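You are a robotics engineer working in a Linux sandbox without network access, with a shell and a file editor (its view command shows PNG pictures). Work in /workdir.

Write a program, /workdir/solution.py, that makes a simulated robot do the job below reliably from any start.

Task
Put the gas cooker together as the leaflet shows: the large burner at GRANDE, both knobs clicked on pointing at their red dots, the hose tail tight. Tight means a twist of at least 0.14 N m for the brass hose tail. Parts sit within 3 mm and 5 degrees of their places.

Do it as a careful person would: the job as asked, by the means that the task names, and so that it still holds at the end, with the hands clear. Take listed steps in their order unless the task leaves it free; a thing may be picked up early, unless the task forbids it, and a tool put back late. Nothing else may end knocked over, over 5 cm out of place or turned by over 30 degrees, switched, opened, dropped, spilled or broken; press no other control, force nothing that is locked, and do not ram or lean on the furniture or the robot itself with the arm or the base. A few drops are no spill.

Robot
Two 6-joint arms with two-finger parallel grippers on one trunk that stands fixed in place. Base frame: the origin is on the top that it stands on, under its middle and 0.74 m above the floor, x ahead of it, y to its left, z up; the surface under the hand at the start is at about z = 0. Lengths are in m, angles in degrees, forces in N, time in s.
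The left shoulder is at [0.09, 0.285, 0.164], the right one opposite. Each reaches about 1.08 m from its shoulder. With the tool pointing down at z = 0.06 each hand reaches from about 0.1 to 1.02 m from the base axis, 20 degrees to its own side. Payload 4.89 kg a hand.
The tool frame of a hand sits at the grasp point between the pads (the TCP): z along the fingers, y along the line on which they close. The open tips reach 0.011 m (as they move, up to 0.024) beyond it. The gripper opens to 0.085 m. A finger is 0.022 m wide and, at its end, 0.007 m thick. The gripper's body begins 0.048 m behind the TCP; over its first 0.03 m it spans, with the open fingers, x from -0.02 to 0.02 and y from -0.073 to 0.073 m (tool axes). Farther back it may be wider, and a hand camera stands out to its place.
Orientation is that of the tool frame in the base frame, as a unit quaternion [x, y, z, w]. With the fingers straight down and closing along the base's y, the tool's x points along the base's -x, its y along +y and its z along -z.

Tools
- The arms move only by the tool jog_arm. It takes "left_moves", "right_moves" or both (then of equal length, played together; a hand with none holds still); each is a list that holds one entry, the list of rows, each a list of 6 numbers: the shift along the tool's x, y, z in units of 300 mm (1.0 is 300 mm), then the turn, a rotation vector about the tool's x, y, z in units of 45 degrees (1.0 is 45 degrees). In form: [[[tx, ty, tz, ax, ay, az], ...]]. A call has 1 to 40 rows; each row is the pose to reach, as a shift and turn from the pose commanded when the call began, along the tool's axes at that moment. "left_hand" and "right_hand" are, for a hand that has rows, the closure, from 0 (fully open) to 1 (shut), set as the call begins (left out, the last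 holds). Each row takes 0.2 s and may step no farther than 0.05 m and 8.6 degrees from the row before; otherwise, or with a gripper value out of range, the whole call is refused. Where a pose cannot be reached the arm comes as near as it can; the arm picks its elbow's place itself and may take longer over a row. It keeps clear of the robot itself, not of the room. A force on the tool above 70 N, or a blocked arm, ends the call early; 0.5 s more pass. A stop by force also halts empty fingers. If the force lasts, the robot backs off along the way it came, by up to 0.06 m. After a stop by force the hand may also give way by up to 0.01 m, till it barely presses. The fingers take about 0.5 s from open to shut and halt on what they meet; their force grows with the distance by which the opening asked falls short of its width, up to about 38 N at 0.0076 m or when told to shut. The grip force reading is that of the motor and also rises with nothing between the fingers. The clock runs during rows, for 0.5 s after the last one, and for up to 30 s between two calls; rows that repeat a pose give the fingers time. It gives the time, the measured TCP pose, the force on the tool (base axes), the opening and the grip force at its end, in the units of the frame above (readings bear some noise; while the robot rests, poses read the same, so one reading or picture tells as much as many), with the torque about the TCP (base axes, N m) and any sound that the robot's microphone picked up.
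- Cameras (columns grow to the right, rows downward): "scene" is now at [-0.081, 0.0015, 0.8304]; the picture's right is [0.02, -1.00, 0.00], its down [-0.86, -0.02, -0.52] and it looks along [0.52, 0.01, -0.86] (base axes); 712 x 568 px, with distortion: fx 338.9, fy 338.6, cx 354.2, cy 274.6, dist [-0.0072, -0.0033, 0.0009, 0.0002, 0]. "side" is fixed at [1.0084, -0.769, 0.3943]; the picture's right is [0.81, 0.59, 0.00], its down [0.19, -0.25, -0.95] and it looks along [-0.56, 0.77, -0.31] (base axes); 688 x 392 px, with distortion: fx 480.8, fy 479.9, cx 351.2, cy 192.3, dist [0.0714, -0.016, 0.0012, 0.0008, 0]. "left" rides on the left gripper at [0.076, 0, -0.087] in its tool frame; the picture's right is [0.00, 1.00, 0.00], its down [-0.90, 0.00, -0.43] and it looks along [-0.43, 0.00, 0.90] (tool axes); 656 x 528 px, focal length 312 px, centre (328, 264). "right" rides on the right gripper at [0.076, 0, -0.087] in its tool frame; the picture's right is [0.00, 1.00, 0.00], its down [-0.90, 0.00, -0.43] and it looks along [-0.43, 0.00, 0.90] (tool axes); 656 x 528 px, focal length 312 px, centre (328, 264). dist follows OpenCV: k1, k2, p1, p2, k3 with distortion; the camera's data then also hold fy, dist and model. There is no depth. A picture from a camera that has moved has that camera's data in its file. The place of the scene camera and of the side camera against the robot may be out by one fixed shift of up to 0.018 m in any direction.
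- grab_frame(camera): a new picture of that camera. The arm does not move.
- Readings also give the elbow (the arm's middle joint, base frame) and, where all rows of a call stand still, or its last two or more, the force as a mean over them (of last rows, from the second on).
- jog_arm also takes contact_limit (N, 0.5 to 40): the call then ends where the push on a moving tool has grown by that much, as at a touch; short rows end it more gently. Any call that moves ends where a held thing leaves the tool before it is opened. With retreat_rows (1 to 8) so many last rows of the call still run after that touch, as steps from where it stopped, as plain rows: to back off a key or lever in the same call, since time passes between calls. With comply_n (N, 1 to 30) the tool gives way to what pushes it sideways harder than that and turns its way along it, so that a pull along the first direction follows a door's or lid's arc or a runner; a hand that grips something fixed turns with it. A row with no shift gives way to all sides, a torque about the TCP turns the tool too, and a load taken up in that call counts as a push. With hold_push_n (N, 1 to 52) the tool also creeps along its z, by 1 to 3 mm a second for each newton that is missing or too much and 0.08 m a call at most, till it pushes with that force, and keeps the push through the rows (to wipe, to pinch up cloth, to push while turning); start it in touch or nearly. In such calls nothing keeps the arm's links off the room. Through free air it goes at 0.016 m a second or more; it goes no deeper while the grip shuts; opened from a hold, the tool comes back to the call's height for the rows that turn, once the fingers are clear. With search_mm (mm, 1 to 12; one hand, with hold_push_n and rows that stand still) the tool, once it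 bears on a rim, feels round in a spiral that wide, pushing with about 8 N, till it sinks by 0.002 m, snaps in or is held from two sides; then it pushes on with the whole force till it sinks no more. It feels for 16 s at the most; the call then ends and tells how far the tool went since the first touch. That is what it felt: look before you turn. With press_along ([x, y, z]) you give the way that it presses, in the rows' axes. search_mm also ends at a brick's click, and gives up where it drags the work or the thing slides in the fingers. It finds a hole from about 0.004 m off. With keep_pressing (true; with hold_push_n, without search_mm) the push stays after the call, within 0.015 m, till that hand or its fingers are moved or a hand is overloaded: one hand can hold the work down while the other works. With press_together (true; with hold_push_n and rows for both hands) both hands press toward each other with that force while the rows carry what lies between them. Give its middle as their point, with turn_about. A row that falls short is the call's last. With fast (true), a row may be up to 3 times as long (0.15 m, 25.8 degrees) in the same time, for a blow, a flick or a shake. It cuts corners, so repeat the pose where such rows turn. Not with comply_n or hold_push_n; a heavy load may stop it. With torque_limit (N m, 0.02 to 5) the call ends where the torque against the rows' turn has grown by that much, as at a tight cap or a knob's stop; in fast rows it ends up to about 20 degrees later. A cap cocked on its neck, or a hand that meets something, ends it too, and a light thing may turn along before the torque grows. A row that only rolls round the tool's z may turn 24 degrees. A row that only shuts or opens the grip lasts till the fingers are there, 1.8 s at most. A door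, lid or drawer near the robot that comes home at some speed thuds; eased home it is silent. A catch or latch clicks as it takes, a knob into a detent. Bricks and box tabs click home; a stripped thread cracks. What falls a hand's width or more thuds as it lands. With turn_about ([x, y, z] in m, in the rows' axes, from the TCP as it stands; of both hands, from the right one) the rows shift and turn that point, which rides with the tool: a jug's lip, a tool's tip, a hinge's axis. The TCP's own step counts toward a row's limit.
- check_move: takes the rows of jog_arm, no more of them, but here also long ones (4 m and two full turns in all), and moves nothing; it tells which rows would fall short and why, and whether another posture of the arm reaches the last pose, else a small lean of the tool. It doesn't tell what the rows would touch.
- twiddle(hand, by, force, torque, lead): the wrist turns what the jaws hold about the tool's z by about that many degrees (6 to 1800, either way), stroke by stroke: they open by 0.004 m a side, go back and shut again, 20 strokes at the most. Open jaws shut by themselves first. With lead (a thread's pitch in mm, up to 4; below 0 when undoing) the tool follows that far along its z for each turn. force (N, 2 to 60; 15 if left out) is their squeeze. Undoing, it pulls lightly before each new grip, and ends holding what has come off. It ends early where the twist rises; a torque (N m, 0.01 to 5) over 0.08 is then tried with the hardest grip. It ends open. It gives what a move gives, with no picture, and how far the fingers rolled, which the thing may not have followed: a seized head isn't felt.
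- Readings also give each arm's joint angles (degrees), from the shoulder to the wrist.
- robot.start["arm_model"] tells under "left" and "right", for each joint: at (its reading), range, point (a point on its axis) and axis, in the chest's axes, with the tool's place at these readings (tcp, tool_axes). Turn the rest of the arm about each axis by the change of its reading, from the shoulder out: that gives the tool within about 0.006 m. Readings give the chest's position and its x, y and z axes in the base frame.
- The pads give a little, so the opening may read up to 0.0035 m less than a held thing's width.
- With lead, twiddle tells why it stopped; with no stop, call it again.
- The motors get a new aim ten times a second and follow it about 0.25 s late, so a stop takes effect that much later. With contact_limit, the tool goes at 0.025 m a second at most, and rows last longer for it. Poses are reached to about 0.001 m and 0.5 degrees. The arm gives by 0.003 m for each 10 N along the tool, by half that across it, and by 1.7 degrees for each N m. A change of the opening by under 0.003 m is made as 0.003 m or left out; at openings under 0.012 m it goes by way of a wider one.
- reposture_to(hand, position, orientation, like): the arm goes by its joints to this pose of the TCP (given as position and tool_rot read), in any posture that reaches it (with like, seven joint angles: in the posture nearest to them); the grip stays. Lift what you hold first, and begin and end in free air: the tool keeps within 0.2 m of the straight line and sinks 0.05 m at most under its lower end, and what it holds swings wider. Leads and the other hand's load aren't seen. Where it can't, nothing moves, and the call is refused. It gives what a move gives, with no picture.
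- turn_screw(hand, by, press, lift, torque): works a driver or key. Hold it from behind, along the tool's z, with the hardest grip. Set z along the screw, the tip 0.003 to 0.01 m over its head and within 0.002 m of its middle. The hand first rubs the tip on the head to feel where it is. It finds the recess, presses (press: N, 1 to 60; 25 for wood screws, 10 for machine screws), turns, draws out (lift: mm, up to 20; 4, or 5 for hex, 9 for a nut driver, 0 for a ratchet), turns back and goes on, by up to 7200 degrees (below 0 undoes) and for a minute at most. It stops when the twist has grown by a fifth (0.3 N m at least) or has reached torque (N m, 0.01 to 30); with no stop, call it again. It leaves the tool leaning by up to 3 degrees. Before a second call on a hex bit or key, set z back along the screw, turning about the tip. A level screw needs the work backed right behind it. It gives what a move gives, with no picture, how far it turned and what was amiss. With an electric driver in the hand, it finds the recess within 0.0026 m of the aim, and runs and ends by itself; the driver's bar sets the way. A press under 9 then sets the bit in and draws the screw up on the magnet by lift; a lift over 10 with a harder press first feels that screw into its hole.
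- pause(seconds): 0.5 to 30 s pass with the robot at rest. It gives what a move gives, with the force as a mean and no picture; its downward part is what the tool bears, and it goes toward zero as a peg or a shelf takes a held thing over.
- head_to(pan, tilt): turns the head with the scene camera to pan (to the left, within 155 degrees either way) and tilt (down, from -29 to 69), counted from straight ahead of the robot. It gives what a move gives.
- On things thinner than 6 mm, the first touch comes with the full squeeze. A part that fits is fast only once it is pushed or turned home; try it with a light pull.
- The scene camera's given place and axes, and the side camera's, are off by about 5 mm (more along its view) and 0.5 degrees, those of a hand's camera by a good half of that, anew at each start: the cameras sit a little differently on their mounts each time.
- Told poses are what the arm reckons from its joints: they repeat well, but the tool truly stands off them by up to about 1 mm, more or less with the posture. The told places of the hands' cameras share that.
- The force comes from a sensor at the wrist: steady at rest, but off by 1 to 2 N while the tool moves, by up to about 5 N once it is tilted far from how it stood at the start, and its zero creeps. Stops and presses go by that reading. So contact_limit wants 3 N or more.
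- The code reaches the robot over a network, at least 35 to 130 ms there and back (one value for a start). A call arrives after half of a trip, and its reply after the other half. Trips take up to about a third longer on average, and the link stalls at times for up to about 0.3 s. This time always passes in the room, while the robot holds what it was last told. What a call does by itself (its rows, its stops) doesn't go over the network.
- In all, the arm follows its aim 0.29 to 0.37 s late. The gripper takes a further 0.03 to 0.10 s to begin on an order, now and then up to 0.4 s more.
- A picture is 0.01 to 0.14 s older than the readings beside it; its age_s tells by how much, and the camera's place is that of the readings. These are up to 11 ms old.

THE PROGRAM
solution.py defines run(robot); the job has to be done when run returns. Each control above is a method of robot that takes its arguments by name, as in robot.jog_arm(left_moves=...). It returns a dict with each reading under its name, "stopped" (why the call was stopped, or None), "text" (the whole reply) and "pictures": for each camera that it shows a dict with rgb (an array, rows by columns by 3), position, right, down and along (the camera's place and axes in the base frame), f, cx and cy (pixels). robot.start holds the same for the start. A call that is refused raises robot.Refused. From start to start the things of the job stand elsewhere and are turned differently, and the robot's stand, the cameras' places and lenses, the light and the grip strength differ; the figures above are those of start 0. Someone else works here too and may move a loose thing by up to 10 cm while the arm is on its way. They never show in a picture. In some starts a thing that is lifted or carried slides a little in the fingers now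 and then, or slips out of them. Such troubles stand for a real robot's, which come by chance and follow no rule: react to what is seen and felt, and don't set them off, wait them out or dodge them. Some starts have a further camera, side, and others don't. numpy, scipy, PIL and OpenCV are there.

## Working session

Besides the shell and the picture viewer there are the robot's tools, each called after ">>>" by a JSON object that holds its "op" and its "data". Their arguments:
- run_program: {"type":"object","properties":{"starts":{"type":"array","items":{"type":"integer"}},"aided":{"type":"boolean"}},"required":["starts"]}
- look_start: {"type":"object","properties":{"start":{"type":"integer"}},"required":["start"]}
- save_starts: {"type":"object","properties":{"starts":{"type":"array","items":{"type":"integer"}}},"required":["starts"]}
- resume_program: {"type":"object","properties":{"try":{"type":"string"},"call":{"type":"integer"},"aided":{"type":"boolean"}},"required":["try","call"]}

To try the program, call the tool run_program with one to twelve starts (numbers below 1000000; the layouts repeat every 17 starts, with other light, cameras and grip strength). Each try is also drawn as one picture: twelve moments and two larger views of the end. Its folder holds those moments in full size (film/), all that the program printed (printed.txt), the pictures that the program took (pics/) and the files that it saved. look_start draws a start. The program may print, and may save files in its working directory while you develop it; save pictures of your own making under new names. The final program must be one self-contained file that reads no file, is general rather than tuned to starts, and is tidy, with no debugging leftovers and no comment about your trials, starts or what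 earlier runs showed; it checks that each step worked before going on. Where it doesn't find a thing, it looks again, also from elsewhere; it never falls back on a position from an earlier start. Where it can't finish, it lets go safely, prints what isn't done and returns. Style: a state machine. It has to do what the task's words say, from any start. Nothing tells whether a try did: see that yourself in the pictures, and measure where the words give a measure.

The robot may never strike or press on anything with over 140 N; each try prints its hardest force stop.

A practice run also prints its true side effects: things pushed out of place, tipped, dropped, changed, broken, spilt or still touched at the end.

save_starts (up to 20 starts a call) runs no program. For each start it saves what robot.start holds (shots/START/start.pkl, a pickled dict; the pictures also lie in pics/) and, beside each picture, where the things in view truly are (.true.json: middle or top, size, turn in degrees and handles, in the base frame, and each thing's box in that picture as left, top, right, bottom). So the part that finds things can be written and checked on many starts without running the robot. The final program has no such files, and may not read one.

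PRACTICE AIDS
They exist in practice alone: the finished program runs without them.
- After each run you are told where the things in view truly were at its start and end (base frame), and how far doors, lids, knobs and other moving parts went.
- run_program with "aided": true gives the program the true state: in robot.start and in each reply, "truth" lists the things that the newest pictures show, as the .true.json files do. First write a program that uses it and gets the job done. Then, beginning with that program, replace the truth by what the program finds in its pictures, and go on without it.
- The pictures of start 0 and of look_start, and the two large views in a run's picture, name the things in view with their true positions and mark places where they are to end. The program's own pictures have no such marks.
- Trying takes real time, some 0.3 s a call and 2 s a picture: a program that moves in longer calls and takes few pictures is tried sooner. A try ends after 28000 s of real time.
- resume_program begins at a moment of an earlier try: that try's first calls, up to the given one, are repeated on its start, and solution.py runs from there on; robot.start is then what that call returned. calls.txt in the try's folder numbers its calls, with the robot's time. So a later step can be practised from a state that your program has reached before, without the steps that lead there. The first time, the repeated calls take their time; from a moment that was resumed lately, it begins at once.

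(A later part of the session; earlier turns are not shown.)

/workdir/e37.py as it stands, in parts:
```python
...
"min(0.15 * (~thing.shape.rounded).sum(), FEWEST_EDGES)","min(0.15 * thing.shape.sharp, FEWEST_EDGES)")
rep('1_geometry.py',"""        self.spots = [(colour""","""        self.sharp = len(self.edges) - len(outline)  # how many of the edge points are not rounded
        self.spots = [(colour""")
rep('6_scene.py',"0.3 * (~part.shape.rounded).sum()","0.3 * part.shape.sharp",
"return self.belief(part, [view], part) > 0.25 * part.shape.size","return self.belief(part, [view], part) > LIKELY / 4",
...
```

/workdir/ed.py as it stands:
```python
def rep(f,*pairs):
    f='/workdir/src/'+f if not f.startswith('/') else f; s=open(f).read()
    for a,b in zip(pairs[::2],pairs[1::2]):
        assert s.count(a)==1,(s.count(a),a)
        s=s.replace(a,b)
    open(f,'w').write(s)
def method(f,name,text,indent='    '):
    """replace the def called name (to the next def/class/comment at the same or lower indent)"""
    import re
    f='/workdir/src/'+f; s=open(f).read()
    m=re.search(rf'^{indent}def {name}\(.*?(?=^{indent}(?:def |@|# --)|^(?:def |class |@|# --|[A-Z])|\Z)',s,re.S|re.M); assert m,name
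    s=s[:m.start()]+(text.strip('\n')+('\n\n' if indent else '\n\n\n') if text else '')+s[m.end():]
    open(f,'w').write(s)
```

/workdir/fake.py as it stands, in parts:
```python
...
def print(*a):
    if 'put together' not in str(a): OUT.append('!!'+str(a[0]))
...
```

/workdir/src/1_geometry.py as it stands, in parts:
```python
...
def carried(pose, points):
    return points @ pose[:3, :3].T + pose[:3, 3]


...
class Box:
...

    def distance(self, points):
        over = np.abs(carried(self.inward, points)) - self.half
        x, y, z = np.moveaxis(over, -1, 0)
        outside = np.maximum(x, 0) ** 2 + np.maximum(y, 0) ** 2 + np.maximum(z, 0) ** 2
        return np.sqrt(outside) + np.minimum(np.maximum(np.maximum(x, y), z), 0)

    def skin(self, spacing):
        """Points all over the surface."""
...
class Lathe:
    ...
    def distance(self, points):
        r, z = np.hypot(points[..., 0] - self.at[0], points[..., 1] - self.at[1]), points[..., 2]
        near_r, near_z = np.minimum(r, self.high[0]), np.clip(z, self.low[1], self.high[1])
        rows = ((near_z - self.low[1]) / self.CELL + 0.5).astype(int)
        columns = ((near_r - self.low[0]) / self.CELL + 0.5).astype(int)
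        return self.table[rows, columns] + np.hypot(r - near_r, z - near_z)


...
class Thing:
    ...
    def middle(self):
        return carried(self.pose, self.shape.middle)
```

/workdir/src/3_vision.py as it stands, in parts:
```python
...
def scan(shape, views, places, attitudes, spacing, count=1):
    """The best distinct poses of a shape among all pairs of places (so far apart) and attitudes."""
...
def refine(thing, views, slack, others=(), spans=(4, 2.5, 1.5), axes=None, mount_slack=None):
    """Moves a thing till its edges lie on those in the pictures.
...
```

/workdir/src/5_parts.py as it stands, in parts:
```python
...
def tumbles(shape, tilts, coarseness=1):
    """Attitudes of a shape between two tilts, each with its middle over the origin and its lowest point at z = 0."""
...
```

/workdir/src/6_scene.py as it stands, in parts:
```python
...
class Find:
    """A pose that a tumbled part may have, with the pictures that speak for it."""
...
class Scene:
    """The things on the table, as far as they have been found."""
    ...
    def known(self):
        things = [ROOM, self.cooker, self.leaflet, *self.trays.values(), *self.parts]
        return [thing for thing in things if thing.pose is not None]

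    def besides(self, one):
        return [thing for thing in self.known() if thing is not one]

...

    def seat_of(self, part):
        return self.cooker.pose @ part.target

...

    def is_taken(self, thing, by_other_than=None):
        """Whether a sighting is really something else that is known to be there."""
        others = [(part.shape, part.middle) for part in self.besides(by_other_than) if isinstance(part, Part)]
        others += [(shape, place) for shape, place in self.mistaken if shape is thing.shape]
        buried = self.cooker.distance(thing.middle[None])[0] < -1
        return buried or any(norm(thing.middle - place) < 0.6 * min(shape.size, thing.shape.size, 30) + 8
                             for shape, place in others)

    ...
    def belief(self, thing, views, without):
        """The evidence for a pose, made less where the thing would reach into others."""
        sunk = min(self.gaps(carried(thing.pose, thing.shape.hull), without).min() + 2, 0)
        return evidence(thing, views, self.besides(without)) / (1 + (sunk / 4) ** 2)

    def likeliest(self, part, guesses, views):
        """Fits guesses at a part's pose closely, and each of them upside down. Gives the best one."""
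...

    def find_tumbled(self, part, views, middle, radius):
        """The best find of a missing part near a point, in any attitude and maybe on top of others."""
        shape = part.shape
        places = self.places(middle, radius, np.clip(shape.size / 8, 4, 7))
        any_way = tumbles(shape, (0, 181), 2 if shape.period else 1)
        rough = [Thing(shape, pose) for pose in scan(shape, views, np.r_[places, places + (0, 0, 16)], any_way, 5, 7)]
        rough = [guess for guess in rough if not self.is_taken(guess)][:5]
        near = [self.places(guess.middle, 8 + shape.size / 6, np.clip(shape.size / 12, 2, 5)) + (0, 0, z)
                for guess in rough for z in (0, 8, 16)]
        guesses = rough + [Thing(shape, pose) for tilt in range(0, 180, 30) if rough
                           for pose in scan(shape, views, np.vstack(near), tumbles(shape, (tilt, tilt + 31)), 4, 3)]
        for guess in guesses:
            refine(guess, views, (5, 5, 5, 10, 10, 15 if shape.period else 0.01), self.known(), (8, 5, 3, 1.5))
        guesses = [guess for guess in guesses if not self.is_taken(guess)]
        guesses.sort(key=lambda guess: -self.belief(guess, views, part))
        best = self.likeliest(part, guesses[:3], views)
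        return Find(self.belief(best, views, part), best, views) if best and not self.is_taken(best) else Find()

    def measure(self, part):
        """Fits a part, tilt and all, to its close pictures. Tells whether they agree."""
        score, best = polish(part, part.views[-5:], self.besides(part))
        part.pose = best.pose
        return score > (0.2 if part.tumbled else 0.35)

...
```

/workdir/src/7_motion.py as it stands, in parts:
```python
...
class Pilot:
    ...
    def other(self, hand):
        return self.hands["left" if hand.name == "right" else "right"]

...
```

View /workdir/view/a351.png

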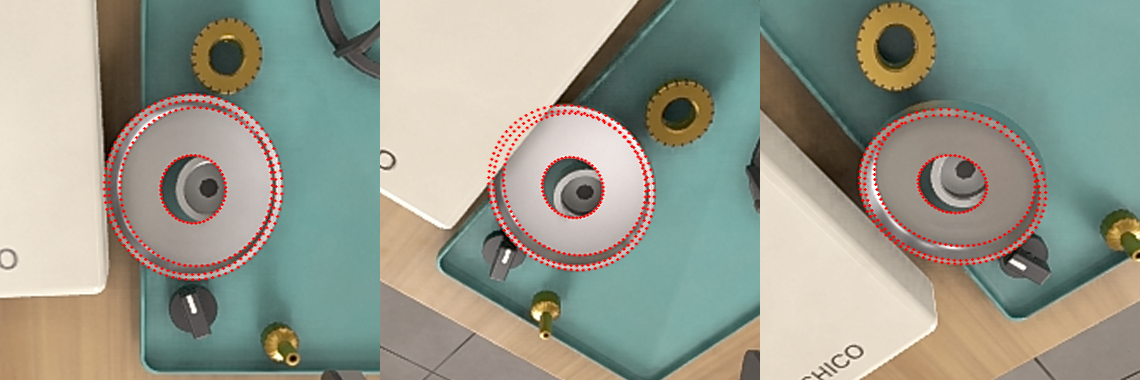

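```bash
cd /workdir && cat > e41.py <<'E'
from ed import *
rep('1_geometry.py',
"""    def distance(self, points):
        return np.min([solid.distance(points) for solid in self.solids], axis=0)
""",
'''    def distance(self, points):
        return np.min([solid.distance(points) for solid in self.solids], axis=0)

    def resembles(self, other):
        """Whether both have the same main colour and about the same size."""
        return self.spots[0][0] == other.spots[0][0] and abs(np.log(self.size / other.size)) < 0.33
''')
method('6_scene.py','is_taken','''
    def is_taken(self, thing, by_other_than=None, heaped=False):
        """Whether a sighting is really something else that is known to be there. Unlike parts may lie in a heap."""
        others = [(part.shape, part.middle) for part in self.besides(by_other_than)
                  if isinstance(part, Part) and (part.shape.resembles(thing.shape) or not heaped)]
        others += [(shape, place) for shape, place in self.mistaken if shape is thing.shape]
        buried = self.cooker.distance(thing.middle[None])[0] < -1
        return buried or any(norm(thing.middle - place) < 0.6 * min(shape.size, thing.shape.size, 30) + 8
                             for shape, place in others)
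''')
rep('6_scene.py',
"""    def seat_of(self, part):""",
'''    def perches(self, shape, places, rises):
        """The places raised by each of some heights; by a great one only where a shape could lie on another part."""
        places = np.vstack([places + (0, 0, rise) for rise in rises])
        borne = np.repeat(np.less(rises, 20), len(places) // len(rises))
        for part in self.parts:
            if part.pose is not None:
                near = norm(places[:, :2] - part.middle[:2], axis=1) < 0.8 * (shape.size + part.shape.size)
                borne |= near & (places[:, 2] < carried(part.pose, part.shape.hull)[:, 2].max() + 8)
        return places[borne]

    def seat_of(self, part):''')
method('6_scene.py','find_tumbled','''
    def find_tumbled(self, part, views, middle, radius):
        """The best find of a missing part near a point, in any attitude and maybe on top of others."""
        def untaken(things):
            return [thing for thing in things if not self.is_taken(thing, heaped=True)]

        def scanned(*search):
            return [Thing(shape, pose) for pose in scan(shape, views, *search)]

        shape = part.shape
        places = self.perches(shape, self.places(middle, radius, np.clip(shape.size / 8, 4, 7)), range(0, 49, 16))
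        guesses = untaken(scanned(places, tumbles(shape, (0, 181), 2 if shape.period else 1), 5, 7))[:5]
        if guesses:
            near = [self.places(guess.middle, 8 + shape.size / 6, np.clip(shape.size / 12, 2, 5)) for guess in guesses]
            places = self.perches(shape, np.vstack(near), range(0, 49, 8))
            for tilt in range(0, 180, 30):
                guesses += scanned(places, tumbles(shape, (tilt, tilt + 31)), 4, 3)
        for guess in guesses:
            refine(guess, views, (5, 5, 5, 10, 10, 15 if shape.period else 0.01), self.known(), (8, 5, 3, 1.5))
        guesses = sorted(untaken(guesses), key=lambda guess: -self.belief(guess, views, part))
        best = self.likeliest(part, guesses[:3], views)
        return Find(self.belief(best, views, part), best, views) if best and untaken([best]) else Find()
''')
E
python3 e41.py && python3 -c "
from dev import *
S={p.name[4:]:p.shape for p in Scene().parts}
for a,x in S.items(): print(a,round(x.size),[b for b,y in S.items() if x.resembles(y) and a!=b])" && timeout 570 python3 t49.py pos 67 $(seq 0 49)
```

```text
large burner's drip dish 53 ["small burner's drip dish"]
small burner's drip dish 53 ["large burner's drip dish"]
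small burner head 30 ['large burner head']
large burner head 35 ['small burner head']
large flame ring 31 ['small flame ring', 'hose tail']
small flame ring 25 ['large flame ring']
small burner cap 24 ['large burner cap', "large burner's knob", "small burner's knob"]
large burner cap 31 ['small burner cap', "large burner's knob", "small burner's knob"]
large burner's pan support 85 ["small burner's pan support"]
small burner's pan support 85 ["large burner's pan support"]
large burner's knob 26 ['small burner cap', 'large burner cap', "small burner's knob"]
small burner's knob 26 ['small burner cap', 'large burner cap', "large burner's knob"]
hose tail 38 ['large flame ring']
67  dish yes ok t21 b1.40 m0.79 0.85 0.78 0.75 gap-1 23s
0  support yes ok t8 b0.72 m0.65 0.65 0.69 0.59 gap0 69s
1  support yes ok t7 b0.82 m0.70 0.66 0.73 0.70 gap0 69s
2  dish yes ok t8 b1.25 m0.69 0.71 0.70 0.66 gap-1 22s
3  dish yes ok t8 b1.18 m0.66 0.68 0.64 0.68 gap1 21s
4  head yes ok t1 b1.39 m0.80 0.86 0.79 0.76 gap0 14s
5  head yes ok t1 b1.29 m0.77 0.82 0.73 0.76 gap-0 13s
6  ring yes ok t2 b1.21 m0.82 0.84 0.83 0.78 gap-1 16s
7  cap yes ok t10 b0.99 m0.67 0.83 0.60 0.61 gap-2 14s
8  cap yes ok t167 b0.90 m0.53 0.61 0.50 0.50 gap0 16s
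9  knob yes DIFF 3 26 t124 b0.90 m0.64 0.62 0.65 0.64 gap0 33s
10  knob yes ok t178 b0.79 m0.69 0.73 0.72 0.61 gap-1 30s
11  tail yes ok t104 b0.81 m0.56 0.59 0.49 0.59 gap1 9s
12  support yes ok t8 b0.71 m0.64 0.64 0.61 0.69 gap-0 65s
13  support yes ok t7 b0.98 m0.68 0.63 0.72 0.69 gap0 66s
14  dish yes ok t5 b0.93 m0.57 0.55 0.48 0.68 gap-1 17s
15  dish yes ok t7 b1.21 m0.68 0.63 0.64 0.77 gap-0 19s
16  head yes ok t0 b1.28 m0.76 0.82 0.75 0.72 gap-0 13s
17  head yes ok t1 b1.16 m0.71 0.75 0.67 0.72 gap-0 13s
18  ring yes ok t3 b1.25 m0.84 0.90 0.80 0.81 gap-2 16s
19  ring yes ok t2 b1.14 m0.79 0.78 0.75 0.83 gap-0 14s
20  cap yes ok t1 b0.96 m0.70 0.79 0.70 0.61 gap0 15s
21  cap yes DIFF 4 162 t13 b0.74 m0.54 0.56 0.69 0.39 gap-2 16s
22  knob yes ok t178 b0.86 m0.70 0.70 0.68 0.72 gap1 29s
23  knob yes ok t126 b0.98 m0.69 0.66 0.74 0.67 gap0 35s
24  tail yes ok t105 b1.27 m0.79 0.74 0.86 0.77 gap1 12s
25  support yes ok t7 b0.79 m0.64 0.64 0.63 0.65 gap0 65s
26  dish yes ok t8 b1.22 m0.70 0.64 0.68 0.76 gap-1 20s
27  dish yes ok t7 b1.23 m0.70 0.69 0.70 0.70 gap-0 23s
28  head yes ok t0 b1.34 m0.78 0.76 0.75 0.84 gap0 14s
29  head yes ok t0 b1.32 m0.78 0.83 0.74 0.76 gap-1 14s
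30  ring yes ok t1 b1.21 m0.82 0.83 0.81 0.81 gap-1 17s
31  cap yes ok t3 b0.94 m0.66 0.71 0.59 0.73 gap-2 22s
32  cap yes DIFF 83 53 t170 b0.77 m0.52 0.81 0.41 0.42 gap-2 16s
33  cap yes ok t12 b0.78 m0.65 0.66 0.66 0.62 gap-2 16s
34  knob yes ok t1 b1.10 m0.75 0.75 0.77 0.73 gap1 24s
35  ring yes ok t2 b1.27 m0.85 0.86 0.82 0.86 gap-1 16s
36  ring yes ok t1 b1.23 m0.84 0.84 0.81 0.86 gap0 16s
37  cap yes ok t5 b0.65 m0.55 0.68 0.36 0.66 gap-2 16s
38  knob yes ok t117 b0.56 m0.47 0.49 0.47 0.46 gap-2 57s
39  knob yes ok t0 b1.09 m0.74 0.75 0.74 0.72 gap1 27s
40  ring yes ok t33 b0.73 m0.57 0.55 0.46 0.71 gap-1 17s
41  cap yes ok t21 b0.60 m0.44 0.50 0.48 0.34 gap-1 21s
```

```bash
cd /workdir && ls && cat build.sh && cat hook_tumble.py && wc -l src/*.py solution.py && cat e41.py
```

```text
__pycache__
ba0.py
bak
build.sh
cal0R.npy
dev.py
devwrap.py
e31.py
e32.py
e33.py
e34.py
e35.py
e36.py
e37.py
e38.py
e39.py
e40.py
e41.py
ed.py
explib.py
fake.py
fakeall.sh
hook_drop.py
hook_leaf.py
hook_room.py
hook_self.py
hook_spiral.py
hook_t2.py
hook_tail.py
hook_tumble.py
keep
kin0.py
lint.py
mkset.py
mount0.pkl
mount1.pkl
parts2.pkl
pics
runs
rz.py
seekset.pkl
shots
slips.py
solution.py
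src
start0
summ.py
t1.py
t10.py
t11.py
t12.py
t13.py
t14.py
t15.py
t16.py
t17.py
t18.py
t19.py
t2.py
t20.py
t21.py
t22.py
t23.py
t24.py
t25.py
t26.py
t27.py
t28.py
t29.py
t3.py
t30.py
t31.py
t32.py
t33.py
t34.py
t35.py
t36.py
t37.py
t38.py
t39.py
t4.py
t40.py
t41.py
t42.py
t43.py
t44.py
t45.py
t46.py
t47.py
t48.py
t49.py
t5.py
t50.py
t51.py
t52.py
t53.py
t54.py
t55.py
t6.py
t7.py
t8.py
t9.py
tools.py
tumbled.pkl
tumbled_ref.pkl
tune.py
view
vis0.py
#!/bin/bash
# usage: build.sh [final | hookfile]
cd /workdir
cat src/[0-9]_*.py | cat -s | python3 -c "
import sys,re
s=sys.stdin.read()
s=re.sub(r'\n+(?=(def |class |@|# -----))', '\n\n\n', s)
s=re.sub(r'(\n@[^\n]*)\n+', r'\1\n', s)
s=re.sub(r'(\n# -----[^\n]*)\n+', r'\1\n\n', s)
s=re.sub(r'(\n(?:    [^\n]*))\n\n(?=[A-Z_]+(?:, [A-Z_]+)* = )', r'\1\n\n\n', s)
sys.stdout.write(s.rstrip()+'\n')" > solution.py
if [ "$1" != final ]; then cat devwrap.py >> solution.py; [ -n "$1" ] && cat "$1" >> solution.py; fi
python3 -m py_compile solution.py && wc -l solution.py
import os,re
def DEVHOOK(a):
    m=re.search(r'start(\d+)',os.getcwd()); k=int(m.group(1)) if m else 0
    _log('CWD',os.getcwd())
    sets={1:(6,10,12),2:(4,11,12),3:(0,3,8),4:(7,10,11),5:(12,),6:(10,)}
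    todo=[a.scene.parts[i] for i in sets.get(k//1000,())]
    carry=a.carry; rng=np.random.default_rng(k)
    def c():
        part,p=a.part,a.pilot
        if part not in todo: return carry()
        todo.remove(part); _ST[0]='HOOK'
        th=rng.choice([95,115,125]); opts=[]
        for rank,spot in enumerate(a.scene.free_spots(part)[:4]):
            for yaw in range(0,360,30):
                for sg in (1,-1):
                    for h in (60,90,120):
                        for t in (th,th-20):
                            T=turn(z=yaw)@DOWN@turn(y=sg*t); c=carried(T@p.hold,part.shape.middle)
                            T=shift(spot[0]-c[0],spot[1]-c[1],h+spot[2])@T
                            opts.append((rank+h/30+(th-t)/4+p.effort(T)/200,T))
        c,T=cheapest(opts,lambda T,_:p.passing_risk(T,85)+p.risk(T,85,part,10),25)
        if T is None: return carry()
        p.travel(T); _log('DROP tilt',tilt_of(T@p.hold),T[:3,3]); a.origin=a.hand.tool; a.hand.grip(85)
        raise Dropped('hook')
    a.carry=c
   195 src/1_geometry.py
   136 src/2_shapes.py
   277 src/3_vision.py
   200 src/4_arms.py
   111 src/5_parts.py
   298 src/6_scene.py
   304 src/7_motion.py
   510 src/8_task.py
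  2008 solution.py
  4039 total
from ed import *
rep('1_geometry.py',
"""    def distance(self, points):
        return np.min([solid.distance(points) for solid in self.solids], axis=0)
""",
'''    def distance(self, points):
        return np.min([solid.distance(points) for solid in self.solids], axis=0)

    def resembles(self, other):
        """Whether both have the same main colour and about the same size."""
        return self.spots[0][0] == other.spots[0][0] and abs(np.log(self.size / other.size)) < 0.33
''')
method('6_scene.py','is_taken','''
    def is_taken(self, thing, by_other_than=None, heaped=False):
        """Whether a sighting is really something else that is known to be there. Unlike parts may lie in a heap."""
        others = [(part.shape, part.middle) for part in self.besides(by_other_than)
                  if isinstance(part, Part) and (part.shape.resembles(thing.shape) or not heaped)]
        others += [(shape, place) for shape, place in self.mistaken if shape is thing.shape]
        buried = self.cooker.distance(thing.middle[None])[0] < -1
        return buried or any(norm(thing.middle - place) < 0.6 * min(shape.size, thing.shape.size, 30) + 8
                             for shape, place in others)
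''')
rep('6_scene.py',
"""    def seat_of(self, part):""",
'''    def perches(self, shape, places, rises):
        """The places raised by each of some heights; by a great one only where a shape could lie on another part."""
        places = np.vstack([places + (0, 0, rise) for rise in rises])
        borne = np.repeat(np.less(rises, 20), len(places) // len(rises))
        for part in self.parts:
            if part.pose is not None:
                near = norm(places[:, :2] - part.middle[:2], axis=1) < 0.8 * (shape.size + part.shape.size)
                borne |= near & (places[:, 2] < carried(part.pose, part.shape.hull)[:, 2].max() + 8)
        return places[borne]

    def seat_of(self, part):''')
method('6_scene.py','find_tumbled','''
    def find_tumbled(self, part, views, middle, radius):
        """The best find of a missing part near a point, in any attitude and maybe on top of others."""
        def untaken(things):
            return [thing for thing in things if not self.is_taken(thing, heaped=True)]

        def scanned(*search):
            return [Thing(shape, pose) for pose in scan(shape, views, *search)]

        shape = part.shape
        places = self.perches(shape, self.places(middle, radius, np.clip(shape.size / 8, 4, 7)), range(0, 49, 16))
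        guesses = untaken(scanned(places, tumbles(shape, (0, 181), 2 if shape.period else 1), 5, 7))[:5]
        if guesses:
            near = [self.places(guess.middle, 8 + shape.size / 6, np.clip(shape.size / 12, 2, 5)) for guess in guesses]
            places = self.perches(shape, np.vstack(near), range(0, 49, 8))
            for tilt in range(0, 180, 30):
                guesses += scanned(places, tumbles(shape, (tilt, tilt + 31)), 4, 3)
        for guess in guesses:
            refine(guess, views, (5, 5, 5, 10, 10, 15 if shape.period else 0.01), self.known(), (8, 5, 3, 1.5))
        guesses = sorted(untaken(guesses), key=lambda guess: -self.belief(guess, views, part))
        best = self.likeliest(part, guesses[:3], views)
        return Find(self.belief(best, views, part), best, views) if best and untaken([best]) else Find()
''')
```

```bash
cd /workdir && cat src/8_task.py
```

```text
# ---------------------------------------------------------------- the job

MAX_ATTEMPTS, MAX_SLIDES, MAX_STEPS = 11, 8, 500
LOOSE_LIMITS = (2.6, 3.0, 4.8, 4.8)  # of each misfit, beyond which a fitted part is set in anew
TAIL_PITCH = 1.25
TAIL_TORQUES = (0.25, 0.25, 0.25, 0.21, 0.18)  # N m; the lower ones are for a grip that slips
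FAULTS = (Trouble, ArithmeticError, LookupError, TypeError, ValueError)  # an odd picture can upset a computation
SEARCH_POINTS = ((500, 340), (310, 340), (480, 60), (480, 560), (230, 480), (640, 250))
SEEK_POINTS = [np.array([x, y, 0.0]) for x in (310, 530) for y in (-480, -240, 0, 240, 480)]


class State(enum.Enum):
    SURVEY = enum.auto()
    NEXT = enum.auto()
    SLIDE = enum.auto()
    SEEK = enum.auto()
    FIND = enum.auto()
    APPROACH = enum.auto()
    TAKE = enum.auto()
    TURN = enum.auto()
    CARRY = enum.auto()
    SET = enum.auto()
    CLICK = enum.auto()
    SCREW = enum.auto()
    RELEASE = enum.auto()
    CHECK = enum.auto()
    INSPECT = enum.auto()
    RECOVER = enum.auto()
    LEAVE = enum.auto()
    END = enum.auto()


class Assembly:
    """The state machine. Each state is the method of its name, which gives the next state."""

    def __init__(self, robot):
        self.link, self.scene = Link(robot), Scene()
        self.pilot = Pilot(self.link, self.scene)
        self.part = self.grip = self.origin = None
        self.inspected = self.given_up = self.base_confirmed = False
        self.leaflet_home = None  # its y at the start
        self.slide_by, self.slides, self.troubles = 0.0, 0, 0

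    @property
    def hand(self):
        return self.pilot.hand

    def run(self):
        state, steps = State.SURVEY, 0
        while state is not State.END:
            steps += 1
            self.given_up |= steps > MAX_STEPS
            if steps > MAX_STEPS + 30:
                state = State.LEAVE
            try:
                state = getattr(self, state.name.lower())()
            except FAULTS as trouble:
                print(f"{state.name.lower()}{', ' + self.part.name if self.part else ''}: {trouble}")
                self.troubles += 1
                if isinstance(trouble, Dropped):
                    self.lose_load()
                state = State.RECOVER

    # -- finding out where things are

    def survey(self):
        for hand in self.pilot.hands.values():
            self.pilot.use(hand)
            self.look_for_cooker()
            view = self.look_for_leaflet()
            self.calibrate()
            self.scene.find_leaflet(view)
        self.search()
        self.scene.sort_pairs()
        self.leaflet_home = self.scene.leaflet.pose[1, 3]
        return State.NEXT

    def look_for_cooker(self):
        for x, y in ((450, 30), (520, 60), (410, 90)):
            if self.scene.find_cooker(self.pilot.look_at(np.array([x, y * self.hand.side, PLATE_TOP]), 450, yaws=[0])):
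                return
        raise Trouble("the cooker is not to be seen")

    def look_for_leaflet(self):
        """Finds the leaflet from high above. Gives the picture that shows it."""
        for x, y, slant in ((240, 0, -26), (240, 40, 0), (260, -40, -13)):
            view = self.pilot.look_at(np.array([x, y * self.hand.side, 130.0]), 420, slant, yaws=[0])
            if self.scene.find_leaflet(view):
                return view
        raise Trouble("the leaflet is not to be seen")

    def calibrate(self):
        """Learns how the hand's camera sits on its mount, from close pictures of the cooker."""
        cooker, side = self.scene.cooker, self.hand.side
        near = side * np.sign(cooker.pose[1, 0] or 1)
        aims = [((70 * near, 20), 200, 12, -90), ((45 * near, -50), 170, 24, 0), ((0, 0), 300, -12, 45),
                ((70 * near, 30), 170, 24, 90), ((40 * near, 0), 210, 0, 160)]
        views = [self.pilot.look_at(carried(cooker.pose, np.array([*aim, PLATE_TOP])), distance, slant,
                                    [side * (yaw + more) for more in (0, -20, 20)])
                 for aim, distance, slant, yaw in aims]
        fitted = Thing(COOKER, cooker.pose)
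        refine(fitted, views, (5, 5, 0.01, 0.01, 0.01, 1), self.scene.fitted(), (14, 10, 6, 4, 2.5, 1.5, 1.5),
               mount_slack=(3, 3, 3, 0.4, 0.4, 0.4))
        if edge_fits(fitted, views, self.scene.fitted()).mean() < 0.45:
            self.hand.camera.mount = np.eye(4)
            raise Trouble("the pictures of the cooker don't agree")
        self.scene.move_cooker(fitted.pose)

    def search(self):
        """Looks over the table, a stretch at a time, till no part is missing."""
        for x, y in SEARCH_POINTS:
            for hand in (self.hand, self.pilot.other(self.hand)):
                if self.scene.missing():
                    self.pilot.use(hand)
                    with contextlib.suppress(NoWay):
                        self.look_over(np.array([x, y * hand.side, 0.0]))

    def look_over(self, point):
        """Looks for missing parts round a point, and from nearer at whatever may be one."""
        scene, side = self.scene, self.hand.side
        view = self.pilot.look_at(point, 400, yaws=[0, 30, -30, 60, -60])
        if scene.trays[side].pose is None:
            scene.find_tray(side, view)
        for doubt in scene.find_missing(view, point, 300, 0.6)[:5]:
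            if scene.taker_of(doubt):
                self.look_closer(doubt)

    def look_closer(self, doubt):
        """Settles whether a sighting is a missing part. One that the arm can't get near to yet is taken for true."""
        scene = self.scene
        try:
            scene.find_missing(self.pilot.look_at(doubt.middle, 180 + doubt.shape.size), doubt.middle, 50, 0.45)
        except NoWay:
            scene.taker_of(doubt).pose = doubt.pose
        if scene.taker_of(doubt):
            scene.mistaken.append((doubt.shape, doubt.middle))

    def seek(self):
        """Looks for a part that may have tumbled, first where it was last, then farther off."""
        part, best = self.part, Find()
        clue = np.array([480.0, 0, 0]) if part.clue is None else part.clue
        part.tumbled = True
        self.scene.mistaken.clear()
        for point in [clue, *sorted(SEEK_POINTS, key=lambda point: norm(point - clue))]:
            with contextlib.suppress(NoWay):
                find = self.look_round(np.array([*point[:2], 30]), 320, 170)
                if find.belief > LIKELY:
                    best = max(best, self.look_round(find.thing.middle, 180 + part.shape.size, 20))
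            if best.belief > CERTAIN:
                break
        if best.belief < LIKELY:
            part.attempts += MAX_ATTEMPTS // 2
            raise Trouble("it is not to be seen")
        part.pose, part.views = best.thing.pose, best.views
        return State.NEXT

    def look_round(self, point, distance, radius):
        """Looks at a point from three sides. Gives the best find of the part within a radius of it."""
        if point[1] * self.hand.side < -200:
            self.pilot.use(self.pilot.other(self.hand))
        views = [self.pilot.look_at(point, distance, slant, range(yaw - 40, yaw + 41, 20))
                 for yaw, slant in ((0, 0), (80, 25), (-80, 25))]
        return self.scene.find_tumbled(self.part, views, point, radius)

    # -- one part after the other

    def next(self):
        """Chooses what comes next: the leaflet's next part, or whatever has to make room for it."""
        scene = self.scene
        waiting = [part for part in scene.parts if not (part.fitted or self.given_up)]
        self.part = (scene.missing() + waiting)[0] if waiting else None
        if waiting and not self.part.tumbled:
            self.search()
        if waiting and scene.missing():
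            self.part = scene.missing()[0]
            return State.SEEK
        if not (waiting or self.inspected or self.given_up):
            return State.INSPECT
        errands = [Errand(self.pilot, part) for part in waiting]
        self.slide_by = self.choose_slide(errands) if self.slides < MAX_SLIDES else 0
        obstacles = [thing for thing in scene.in_the_way(self.slide_by) if thing in waiting]
        if abs(self.slide_by) > 8 and not obstacles:
            return State.SLIDE
        if not waiting:
            return State.LEAVE
        self.part = (obstacles or waiting)[0]
        _, hand, passes_on = errands[waiting.index(self.part)].best_way(scene.leaflet)
        self.part.stage = scene.free_stage(self.part) if obstacles or passes_on else None
        self.pilot.use(hand)
        return State.FIND

    def choose_slide(self, errands):
        """How far to slide the leaflet along y: out of the arms' way, and in the end back to where it stood."""
        scene = self.scene
        if not errands:
            back = self.leaflet_home - scene.leaflet.pose[1, 3]
            return back if abs(back) > 22 else 0
        if errands[0].best_way(scene.leaflet)[0] < 5:
            return 0

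        def cost(slide):
            leaflet = Thing(LEAFLET, shift(y=slide) @ scene.leaflet.pose)
            obstacles = sum(6 if isinstance(thing, Part) else 1000 for thing in scene.in_the_way(slide))
            costs = [errand.best_way(leaflet)[0] for errand in errands]
            return costs[0] + sum(costs) + obstacles + abs(slide) / 40 + 4 * (slide != 0)

        return min(range(-200, 201, 10), key=cost)

    def slide(self):
        """Takes the leaflet by its upper edge and slides it along the table."""
        self.slides += 1
        leaflet = self.scene.leaflet
        hand, grip = self.pilot.choose_leaflet_grip(self.slide_by)
        self.pilot.use(hand)
        self.pilot.travel(grip @ shift(z=-APPROACH_HEIGHT), LEAFLET_OPENING)
        hand.settle(grip @ shift(z=-APPROACH_HEIGHT))
        try:
            if hand.feel(grip, 5):
                print("the fingers met the leaflet")
            else:
                hand.grip(0)
                start = hand.tool
                hand.straight(shift(y=self.slide_by) @ start, stride=5, contact_limit=15)
                leaflet.pose = hand.tool @ inv(start) @ leaflet.pose
        finally:
            hand.grip(LEAFLET_OPENING)
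            hand.straight(hand.tool @ shift(z=-APPROACH_HEIGHT), stride=15)
        self.look_for_leaflet()
        return State.NEXT

    def find(self):
        """Takes a close look at the part from above and, if that doesn't show it, from the other side."""
        part, yaws = self.part, range(0, 360, 30)
        if not part.tumbled:
            part.views.clear()
        for distance, slant in ((150, 0), (190, 20)):
            view = self.pilot.look_at(part.middle, distance + part.shape.size, slant, yaws)
            if self.scene.sight(part, view):
                self.scene.review(view, part)
                return State.NEXT if self.scene.missing() else State.APPROACH
            yaws = yaw_of(view.tool @ DOWN) + np.arange(90, 271, 30)
            part.views.pop()
        self.scene.mistaken.append((part.shape, part.middle))
        part.lose(part.middle)
        raise Trouble("it is not where it was seen")

    def approach(self):
        """Goes to just above the part and looks once more, to see how it lies and that it has not been moved."""
        part = self.part
        self.grip = self.pilot.choose_grip(part, haste=0.005)
        for haste in (0.1, 0.15, 0.3, 0.5):
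            if self.grip is None:
                break
            self.pilot.travel(above(part.pose @ self.grip.pose, APPROACH_HEIGHT), self.grip.opening)
            expected = part.middle
            part.failed_grips.append(part.pose @ self.grip.pose)
            if not self.scene.sight(part, self.hand.look()) or norm(part.middle - expected) > 8:
                raise Trouble("it has been moved")
            if not self.scene.measure(part):
                raise Trouble("the pictures of it don't agree")
            part.failed_grips.pop()
            self.grip = self.pilot.choose_grip(part, haste)
            if self.grip and norm(step_between(self.hand.tool, part.pose @ self.grip.pose)[3:]) < 10:
                return State.TAKE
        raise Trouble("there is no way to take it")

    def take(self):
        part, grip, hand = self.part, self.grip, self.hand
        goal = part.pose @ grip.pose
        part.failed_grips.append(goal)
        hand.settle(above(goal, APPROACH_HEIGHT - 5), grip.opening)
        if hand.feel(goal, 5):
            raise Trouble("the fingers met something")
        try:
            hand.grip(0)
            if not self.holding():
                raise Trouble("the fingers did not close on it")
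        except Trouble:
            hand.grip(grip.opening)
            raise
        x, _, z = step_between(hand.tool, goal)[:3]
        self.pilot.load, self.pilot.hold, self.origin = part, shift(x, 0, z) @ inv(grip.pose), hand.tool
        self.lift()
        part.failed_grips.pop()
        part.views, part.tumbled = [], grip.turning
        return State.TURN if grip.turning else State.CARRY

    def holding(self):
        return max(self.grip.width - 3.5, 2) < self.hand.opening < self.grip.width + 2.5

    def lift(self):
        """Lifts the part a little. Lets go again if it is held fast or something else is caught along with it."""
        hand, start = self.hand, self.hand.tool
        try:
            hindered = hand.straight(shift(z=20) @ start, stride=5, contact_limit=15)
        except Dropped:
            hand.grip(0)
            hindered = self.holding()
            if not hindered:
                raise
        if hindered:
            hand.straight(start, stride=4, contact_limit=8)
            self.let_go()
            raise Trouble("it does not come away freely")

    def let_go(self):
        self.part.pose, self.pilot.load = self.hand.tool @ self.pilot.hold, None
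        self.hand.grip(self.grip.width + 10)

    def turn(self):
        """Turns a part as far upright as the arm can, and lets it go on a free spot."""
        part, pilot, hand = self.part, self.pilot, self.hand
        part.attempts += 1
        _, goal = pilot.choose_release(part, pilot.hold, self.grip.width + 10, self.scene.free_spots(part))
        if goal is None:
            raise Trouble("there is no spot to lay it down")
        pilot.travel(shift(z=25) @ goal)
        hand.straight(goal, stride=4, contact_limit=4)
        self.let_go()
        part.lose(part.middle, tumbled=True)
        hand.straight(shift(z=20) @ hand.tool @ shift(z=-50), stride=8)
        return State.NEXT if part.attempts <= MAX_ATTEMPTS else State.RECOVER

    def carry(self):
        """Brings the part over its place, a little to one side so that the camera sees both."""
        part, pilot = self.part, self.pilot
        _, goal = pilot.choose_setting(part, pilot.hold, self.grip.width + 9)
        if goal is None:
            raise Trouble("its place can't be reached")
        aside = 0 if part.shape in (DISH, SUPPORT) else -22
        pilot.travel(shift(aside * goal[0, 0], aside * goal[1, 0], part.entry + 26) @ goal)
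        return State.SET

    def set(self):
        """Sees how the part lies in the fingers and where its place is, and lowers it till it bears."""
        part, pilot, hand, scene = self.part, self.pilot, self.hand, self.scene
        self.link.sounds.clear()
        if not self.holding():
            raise Dropped("it has left the fingers")
        view = hand.look()
        self.see_hold(view)
        if not scene.follow_cooker([view]):
            self.count_attempt("the cooker is not where it was seen")
            self.look_for_cooker()
            return State.CARRY
        base = part.base if part.stage is None and not self.base_confirmed else None
        if base and not scene.sits(base, [view], LOOSE_LIMITS):
            self.base_confirmed = self.confirm(base)
            if not self.base_confirmed:
                print(f"{base.name} has come out of its place")
                base.fitted, part.stage = False, scene.free_stage(part)
            return State.CARRY
        seat, self.base_confirmed = scene.seat_of(part), False
        twist = yaw_of(inv(seat) @ part.pose)
        goal = seat @ turn(z=twist - (wrapped(twist, part.shape.period) if part.shape.period else 0)) @ inv(pilot.hold)
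        hand.settle(shift(z=part.entry + 4) @ goal, stride=12)
        hand.straight(shift(z=-2.5) @ goal, stride=2.5, contact_limit=5)
        fastening = {KNOB: State.CLICK, TAIL: State.SCREW}.get(part.shape) if part.stage is None else None
        allowed = {State.CLICK: 4.0, State.SCREW: 7.2}.get(fastening, 2.5)
        if self.height_left() > allowed:
            self.feel_round()
        if self.height_left() > allowed:
            hand.straight(shift(z=part.entry + 15) @ hand.tool, stride=8)
            self.count_attempt("it does not go into its place")
            return State.CARRY
        return fastening or State.RELEASE

    def feel_round(self):
        """Feels round for the way in, and comes back to the middle unless the part has sunk into a close fit."""
        hand, start = self.hand, self.hand.tool
        hand.press(8, search_mm=3)
        x, y, sunk = (start - hand.tool)[:3, 3]
        if np.hypot(x, y) > 1.5 and (sunk < 4.5 or self.part.shape is SUPPORT):
            hand.straight(shift(x, y) @ hand.tool, contact_limit=15)

    def count_attempt(self, what):
        """Notes that a step has to be made again; every third time the part is laid down for a fresh start."""
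        self.part.attempts += 1
        if self.part.attempts % 3 == 0:
            raise Trouble(what)
        print(f"{self.part.name}: {what}")

    def see_hold(self, view):
        """Measures the part's pose in the fingers, where it may have slid or swung."""
        part, pilot, tool = self.part, self.pilot, self.hand.tool
        pads = tool @ shift(z=tip_reach(self.hand.opening) - 4)
        expected, firm = tool @ pilot.hold, (0.2, 0.1, 0.2, 0.1, 0.5, 0.1)
        score, best = best_fit([Thing(part.shape, expected)], [view], firm, (), (2.5, 1.5), pads)
        slips = [Thing(part.shape, pads @ shift(z=z) @ turn(y=swing) @ inv(pads) @ expected)
                 for z, swing in itertools.product((0, 3, 6, 9), (0, -7, 7, -14, 14))]
        slip_score, slipped = best_fit(slips, [view], (0.25, 0.2, 3, 0.5, 4, 0.5), (), (5, 3, 1.5), pads)
        if slip_score > 1.25 * score + 0.03:
            score, best = slip_score, slipped
        if score < 0.12:
            raise Trouble("it is not seen in the fingers")
        part.pose, pilot.hold = best.pose, inv(tool) @ best.pose

    def height_left(self):
        self.part.pose = self.hand.tool @ self.pilot.hold
        return self.scene.misfit(self.part)[1]

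    def click(self):
        """Pushes a knob down its spindle, harder and harder, till it snaps home."""
        for force in (20, 32, 42, 52):
            self.hand.press(force)
            if any("snap" in sound or "click" in sound for sound in self.link.sounds):
                return State.RELEASE
        raise Trouble("it did not click")

    def screw(self):
        """Screws the hose tail on till it is tight."""
        for torque in TAIL_TORQUES:
            reply = self.link.call("twiddle", hand=self.hand.name, by=1800, lead=TAIL_PITCH, torque=torque)
            if "rose to the torque asked for" in reply["text"]:
                return State.RELEASE
            if "nothing" in reply["text"]:
                raise Dropped("it has come off the thread")
        raise Trouble("it does not get tight")

    def release(self):
        self.let_go()
        self.hand.straight(shift(z=APPROACH_HEIGHT) @ self.hand.tool, stride=12)
        return State.CHECK

    def check(self):
        """Sees that the part sits in its place."""
        part, scene = self.part, self.scene
        self.hand.grip(FULL_OPENING)
        views = [self.hand.look()]
        if not ((scene.follow_cooker(views) and scene.sits(part, views)) or self.confirm(part)):
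            raise Trouble("it does not sit in its place")
        part.fitted, part.stage, self.inspected = part.stage is None, None, False
        return State.NEXT

    def confirm(self, part):
        """Finds the cooker anew and looks at a part's place from two sides. Tells whether it sits there."""
        self.look_for_cooker()
        place, side = self.scene.seat_of(part)[:3, 3], self.hand.side
        views = [self.pilot.look_at(place, 170 + part.shape.size, 12, [side * (yaw + more) for more in (0, -25, 25)])
                 for yaw in (-40, 70)]
        self.scene.follow_cooker(views)
        return self.scene.sits(part, views, LOOSE_LIMITS)

    def inspect(self):
        """Looks over the finished cooker, for parts that have been shifted since they were set."""
        scene = self.scene
        views = [self.pilot.look_at(carried(scene.cooker.pose, np.array([x, y, PLATE_TOP])), 260, 6)
                 for x, y in ((95, 50), (0, -50), (-90, 20))]
        scene.follow_cooker(views)
        covered = [part.base for part in scene.parts]
        for part in scene.parts:
            if part not in covered and not (scene.sits(part, views, LOOSE_LIMITS) or self.confirm(part)):
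                print(f"{part.name} has come out of its place")
                part.fitted, part.attempts = False, part.attempts + 2
        self.inspected = True
        return State.NEXT

    # -- when something goes wrong, and at the end

    def lose_load(self):
        """Notes that the part has fallen, somewhere on the last stretch of its way."""
        if self.pilot.load:
            here = (self.hand.tool @ self.pilot.hold)[:3, 3]
            back = (self.origin @ self.pilot.hold)[:3, 3] - here
            self.part.lose(here + back * min(0.5, 70 / (norm(back) + 1)), tumbled=True)
        self.pilot.load = None

    def put_back(self):
        """Sets the held part down where it was taken from or, if there is no way back, right under the hand."""
        hand, goal = self.hand, self.origin
        if hand.opening < self.grip.width + 2.5:
            try:
                self.lift()
                self.pilot.travel(shift(z=30) @ goal)
            except NoWay:
                goal, self.part.tumbled = shift(z=-hand.tool[2, 3]) @ hand.tool, True
            with contextlib.suppress(NoWay):
                hand.straight(shift(z=-1) @ goal, stride=4, contact_limit=4)
        self.let_go()

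    def recover(self):
        """Gets the hand empty and clear after a trouble, and gives up if there have been too many."""
        if self.part:
            self.part.attempts += 1
            self.given_up |= self.part.attempts > MAX_ATTEMPTS or self.troubles > 30
        if self.troubles > (3 if self.leaflet_home is None else 40):
            return State.LEAVE
        if self.pilot.load:
            self.put_back()
        if self.hand.tool[2, 3] < 160:
            with contextlib.suppress(NoWay):
                self.hand.straight(above(self.hand.tool, APPROACH_HEIGHT), stride=10)
        return State.SURVEY if self.leaflet_home is None else State.NEXT

    def leave(self):
        """Lets go, takes the hands away and tells what is not done."""
        for action in (self.put_back if self.pilot.load else None, lambda: self.pilot.use(self.pilot.other(self.hand))):
            try:
                if action:
                    action()
            except FAULTS as trouble:
                print(f"while leaving: {trouble}")
        undone = [part.name for part in self.scene.parts if not part.fitted]
        print("Not done: " + ", ".join(undone) if undone else "The cooker is put together.")
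        return State.END


def run(robot):
    Assembly(robot).run()
```

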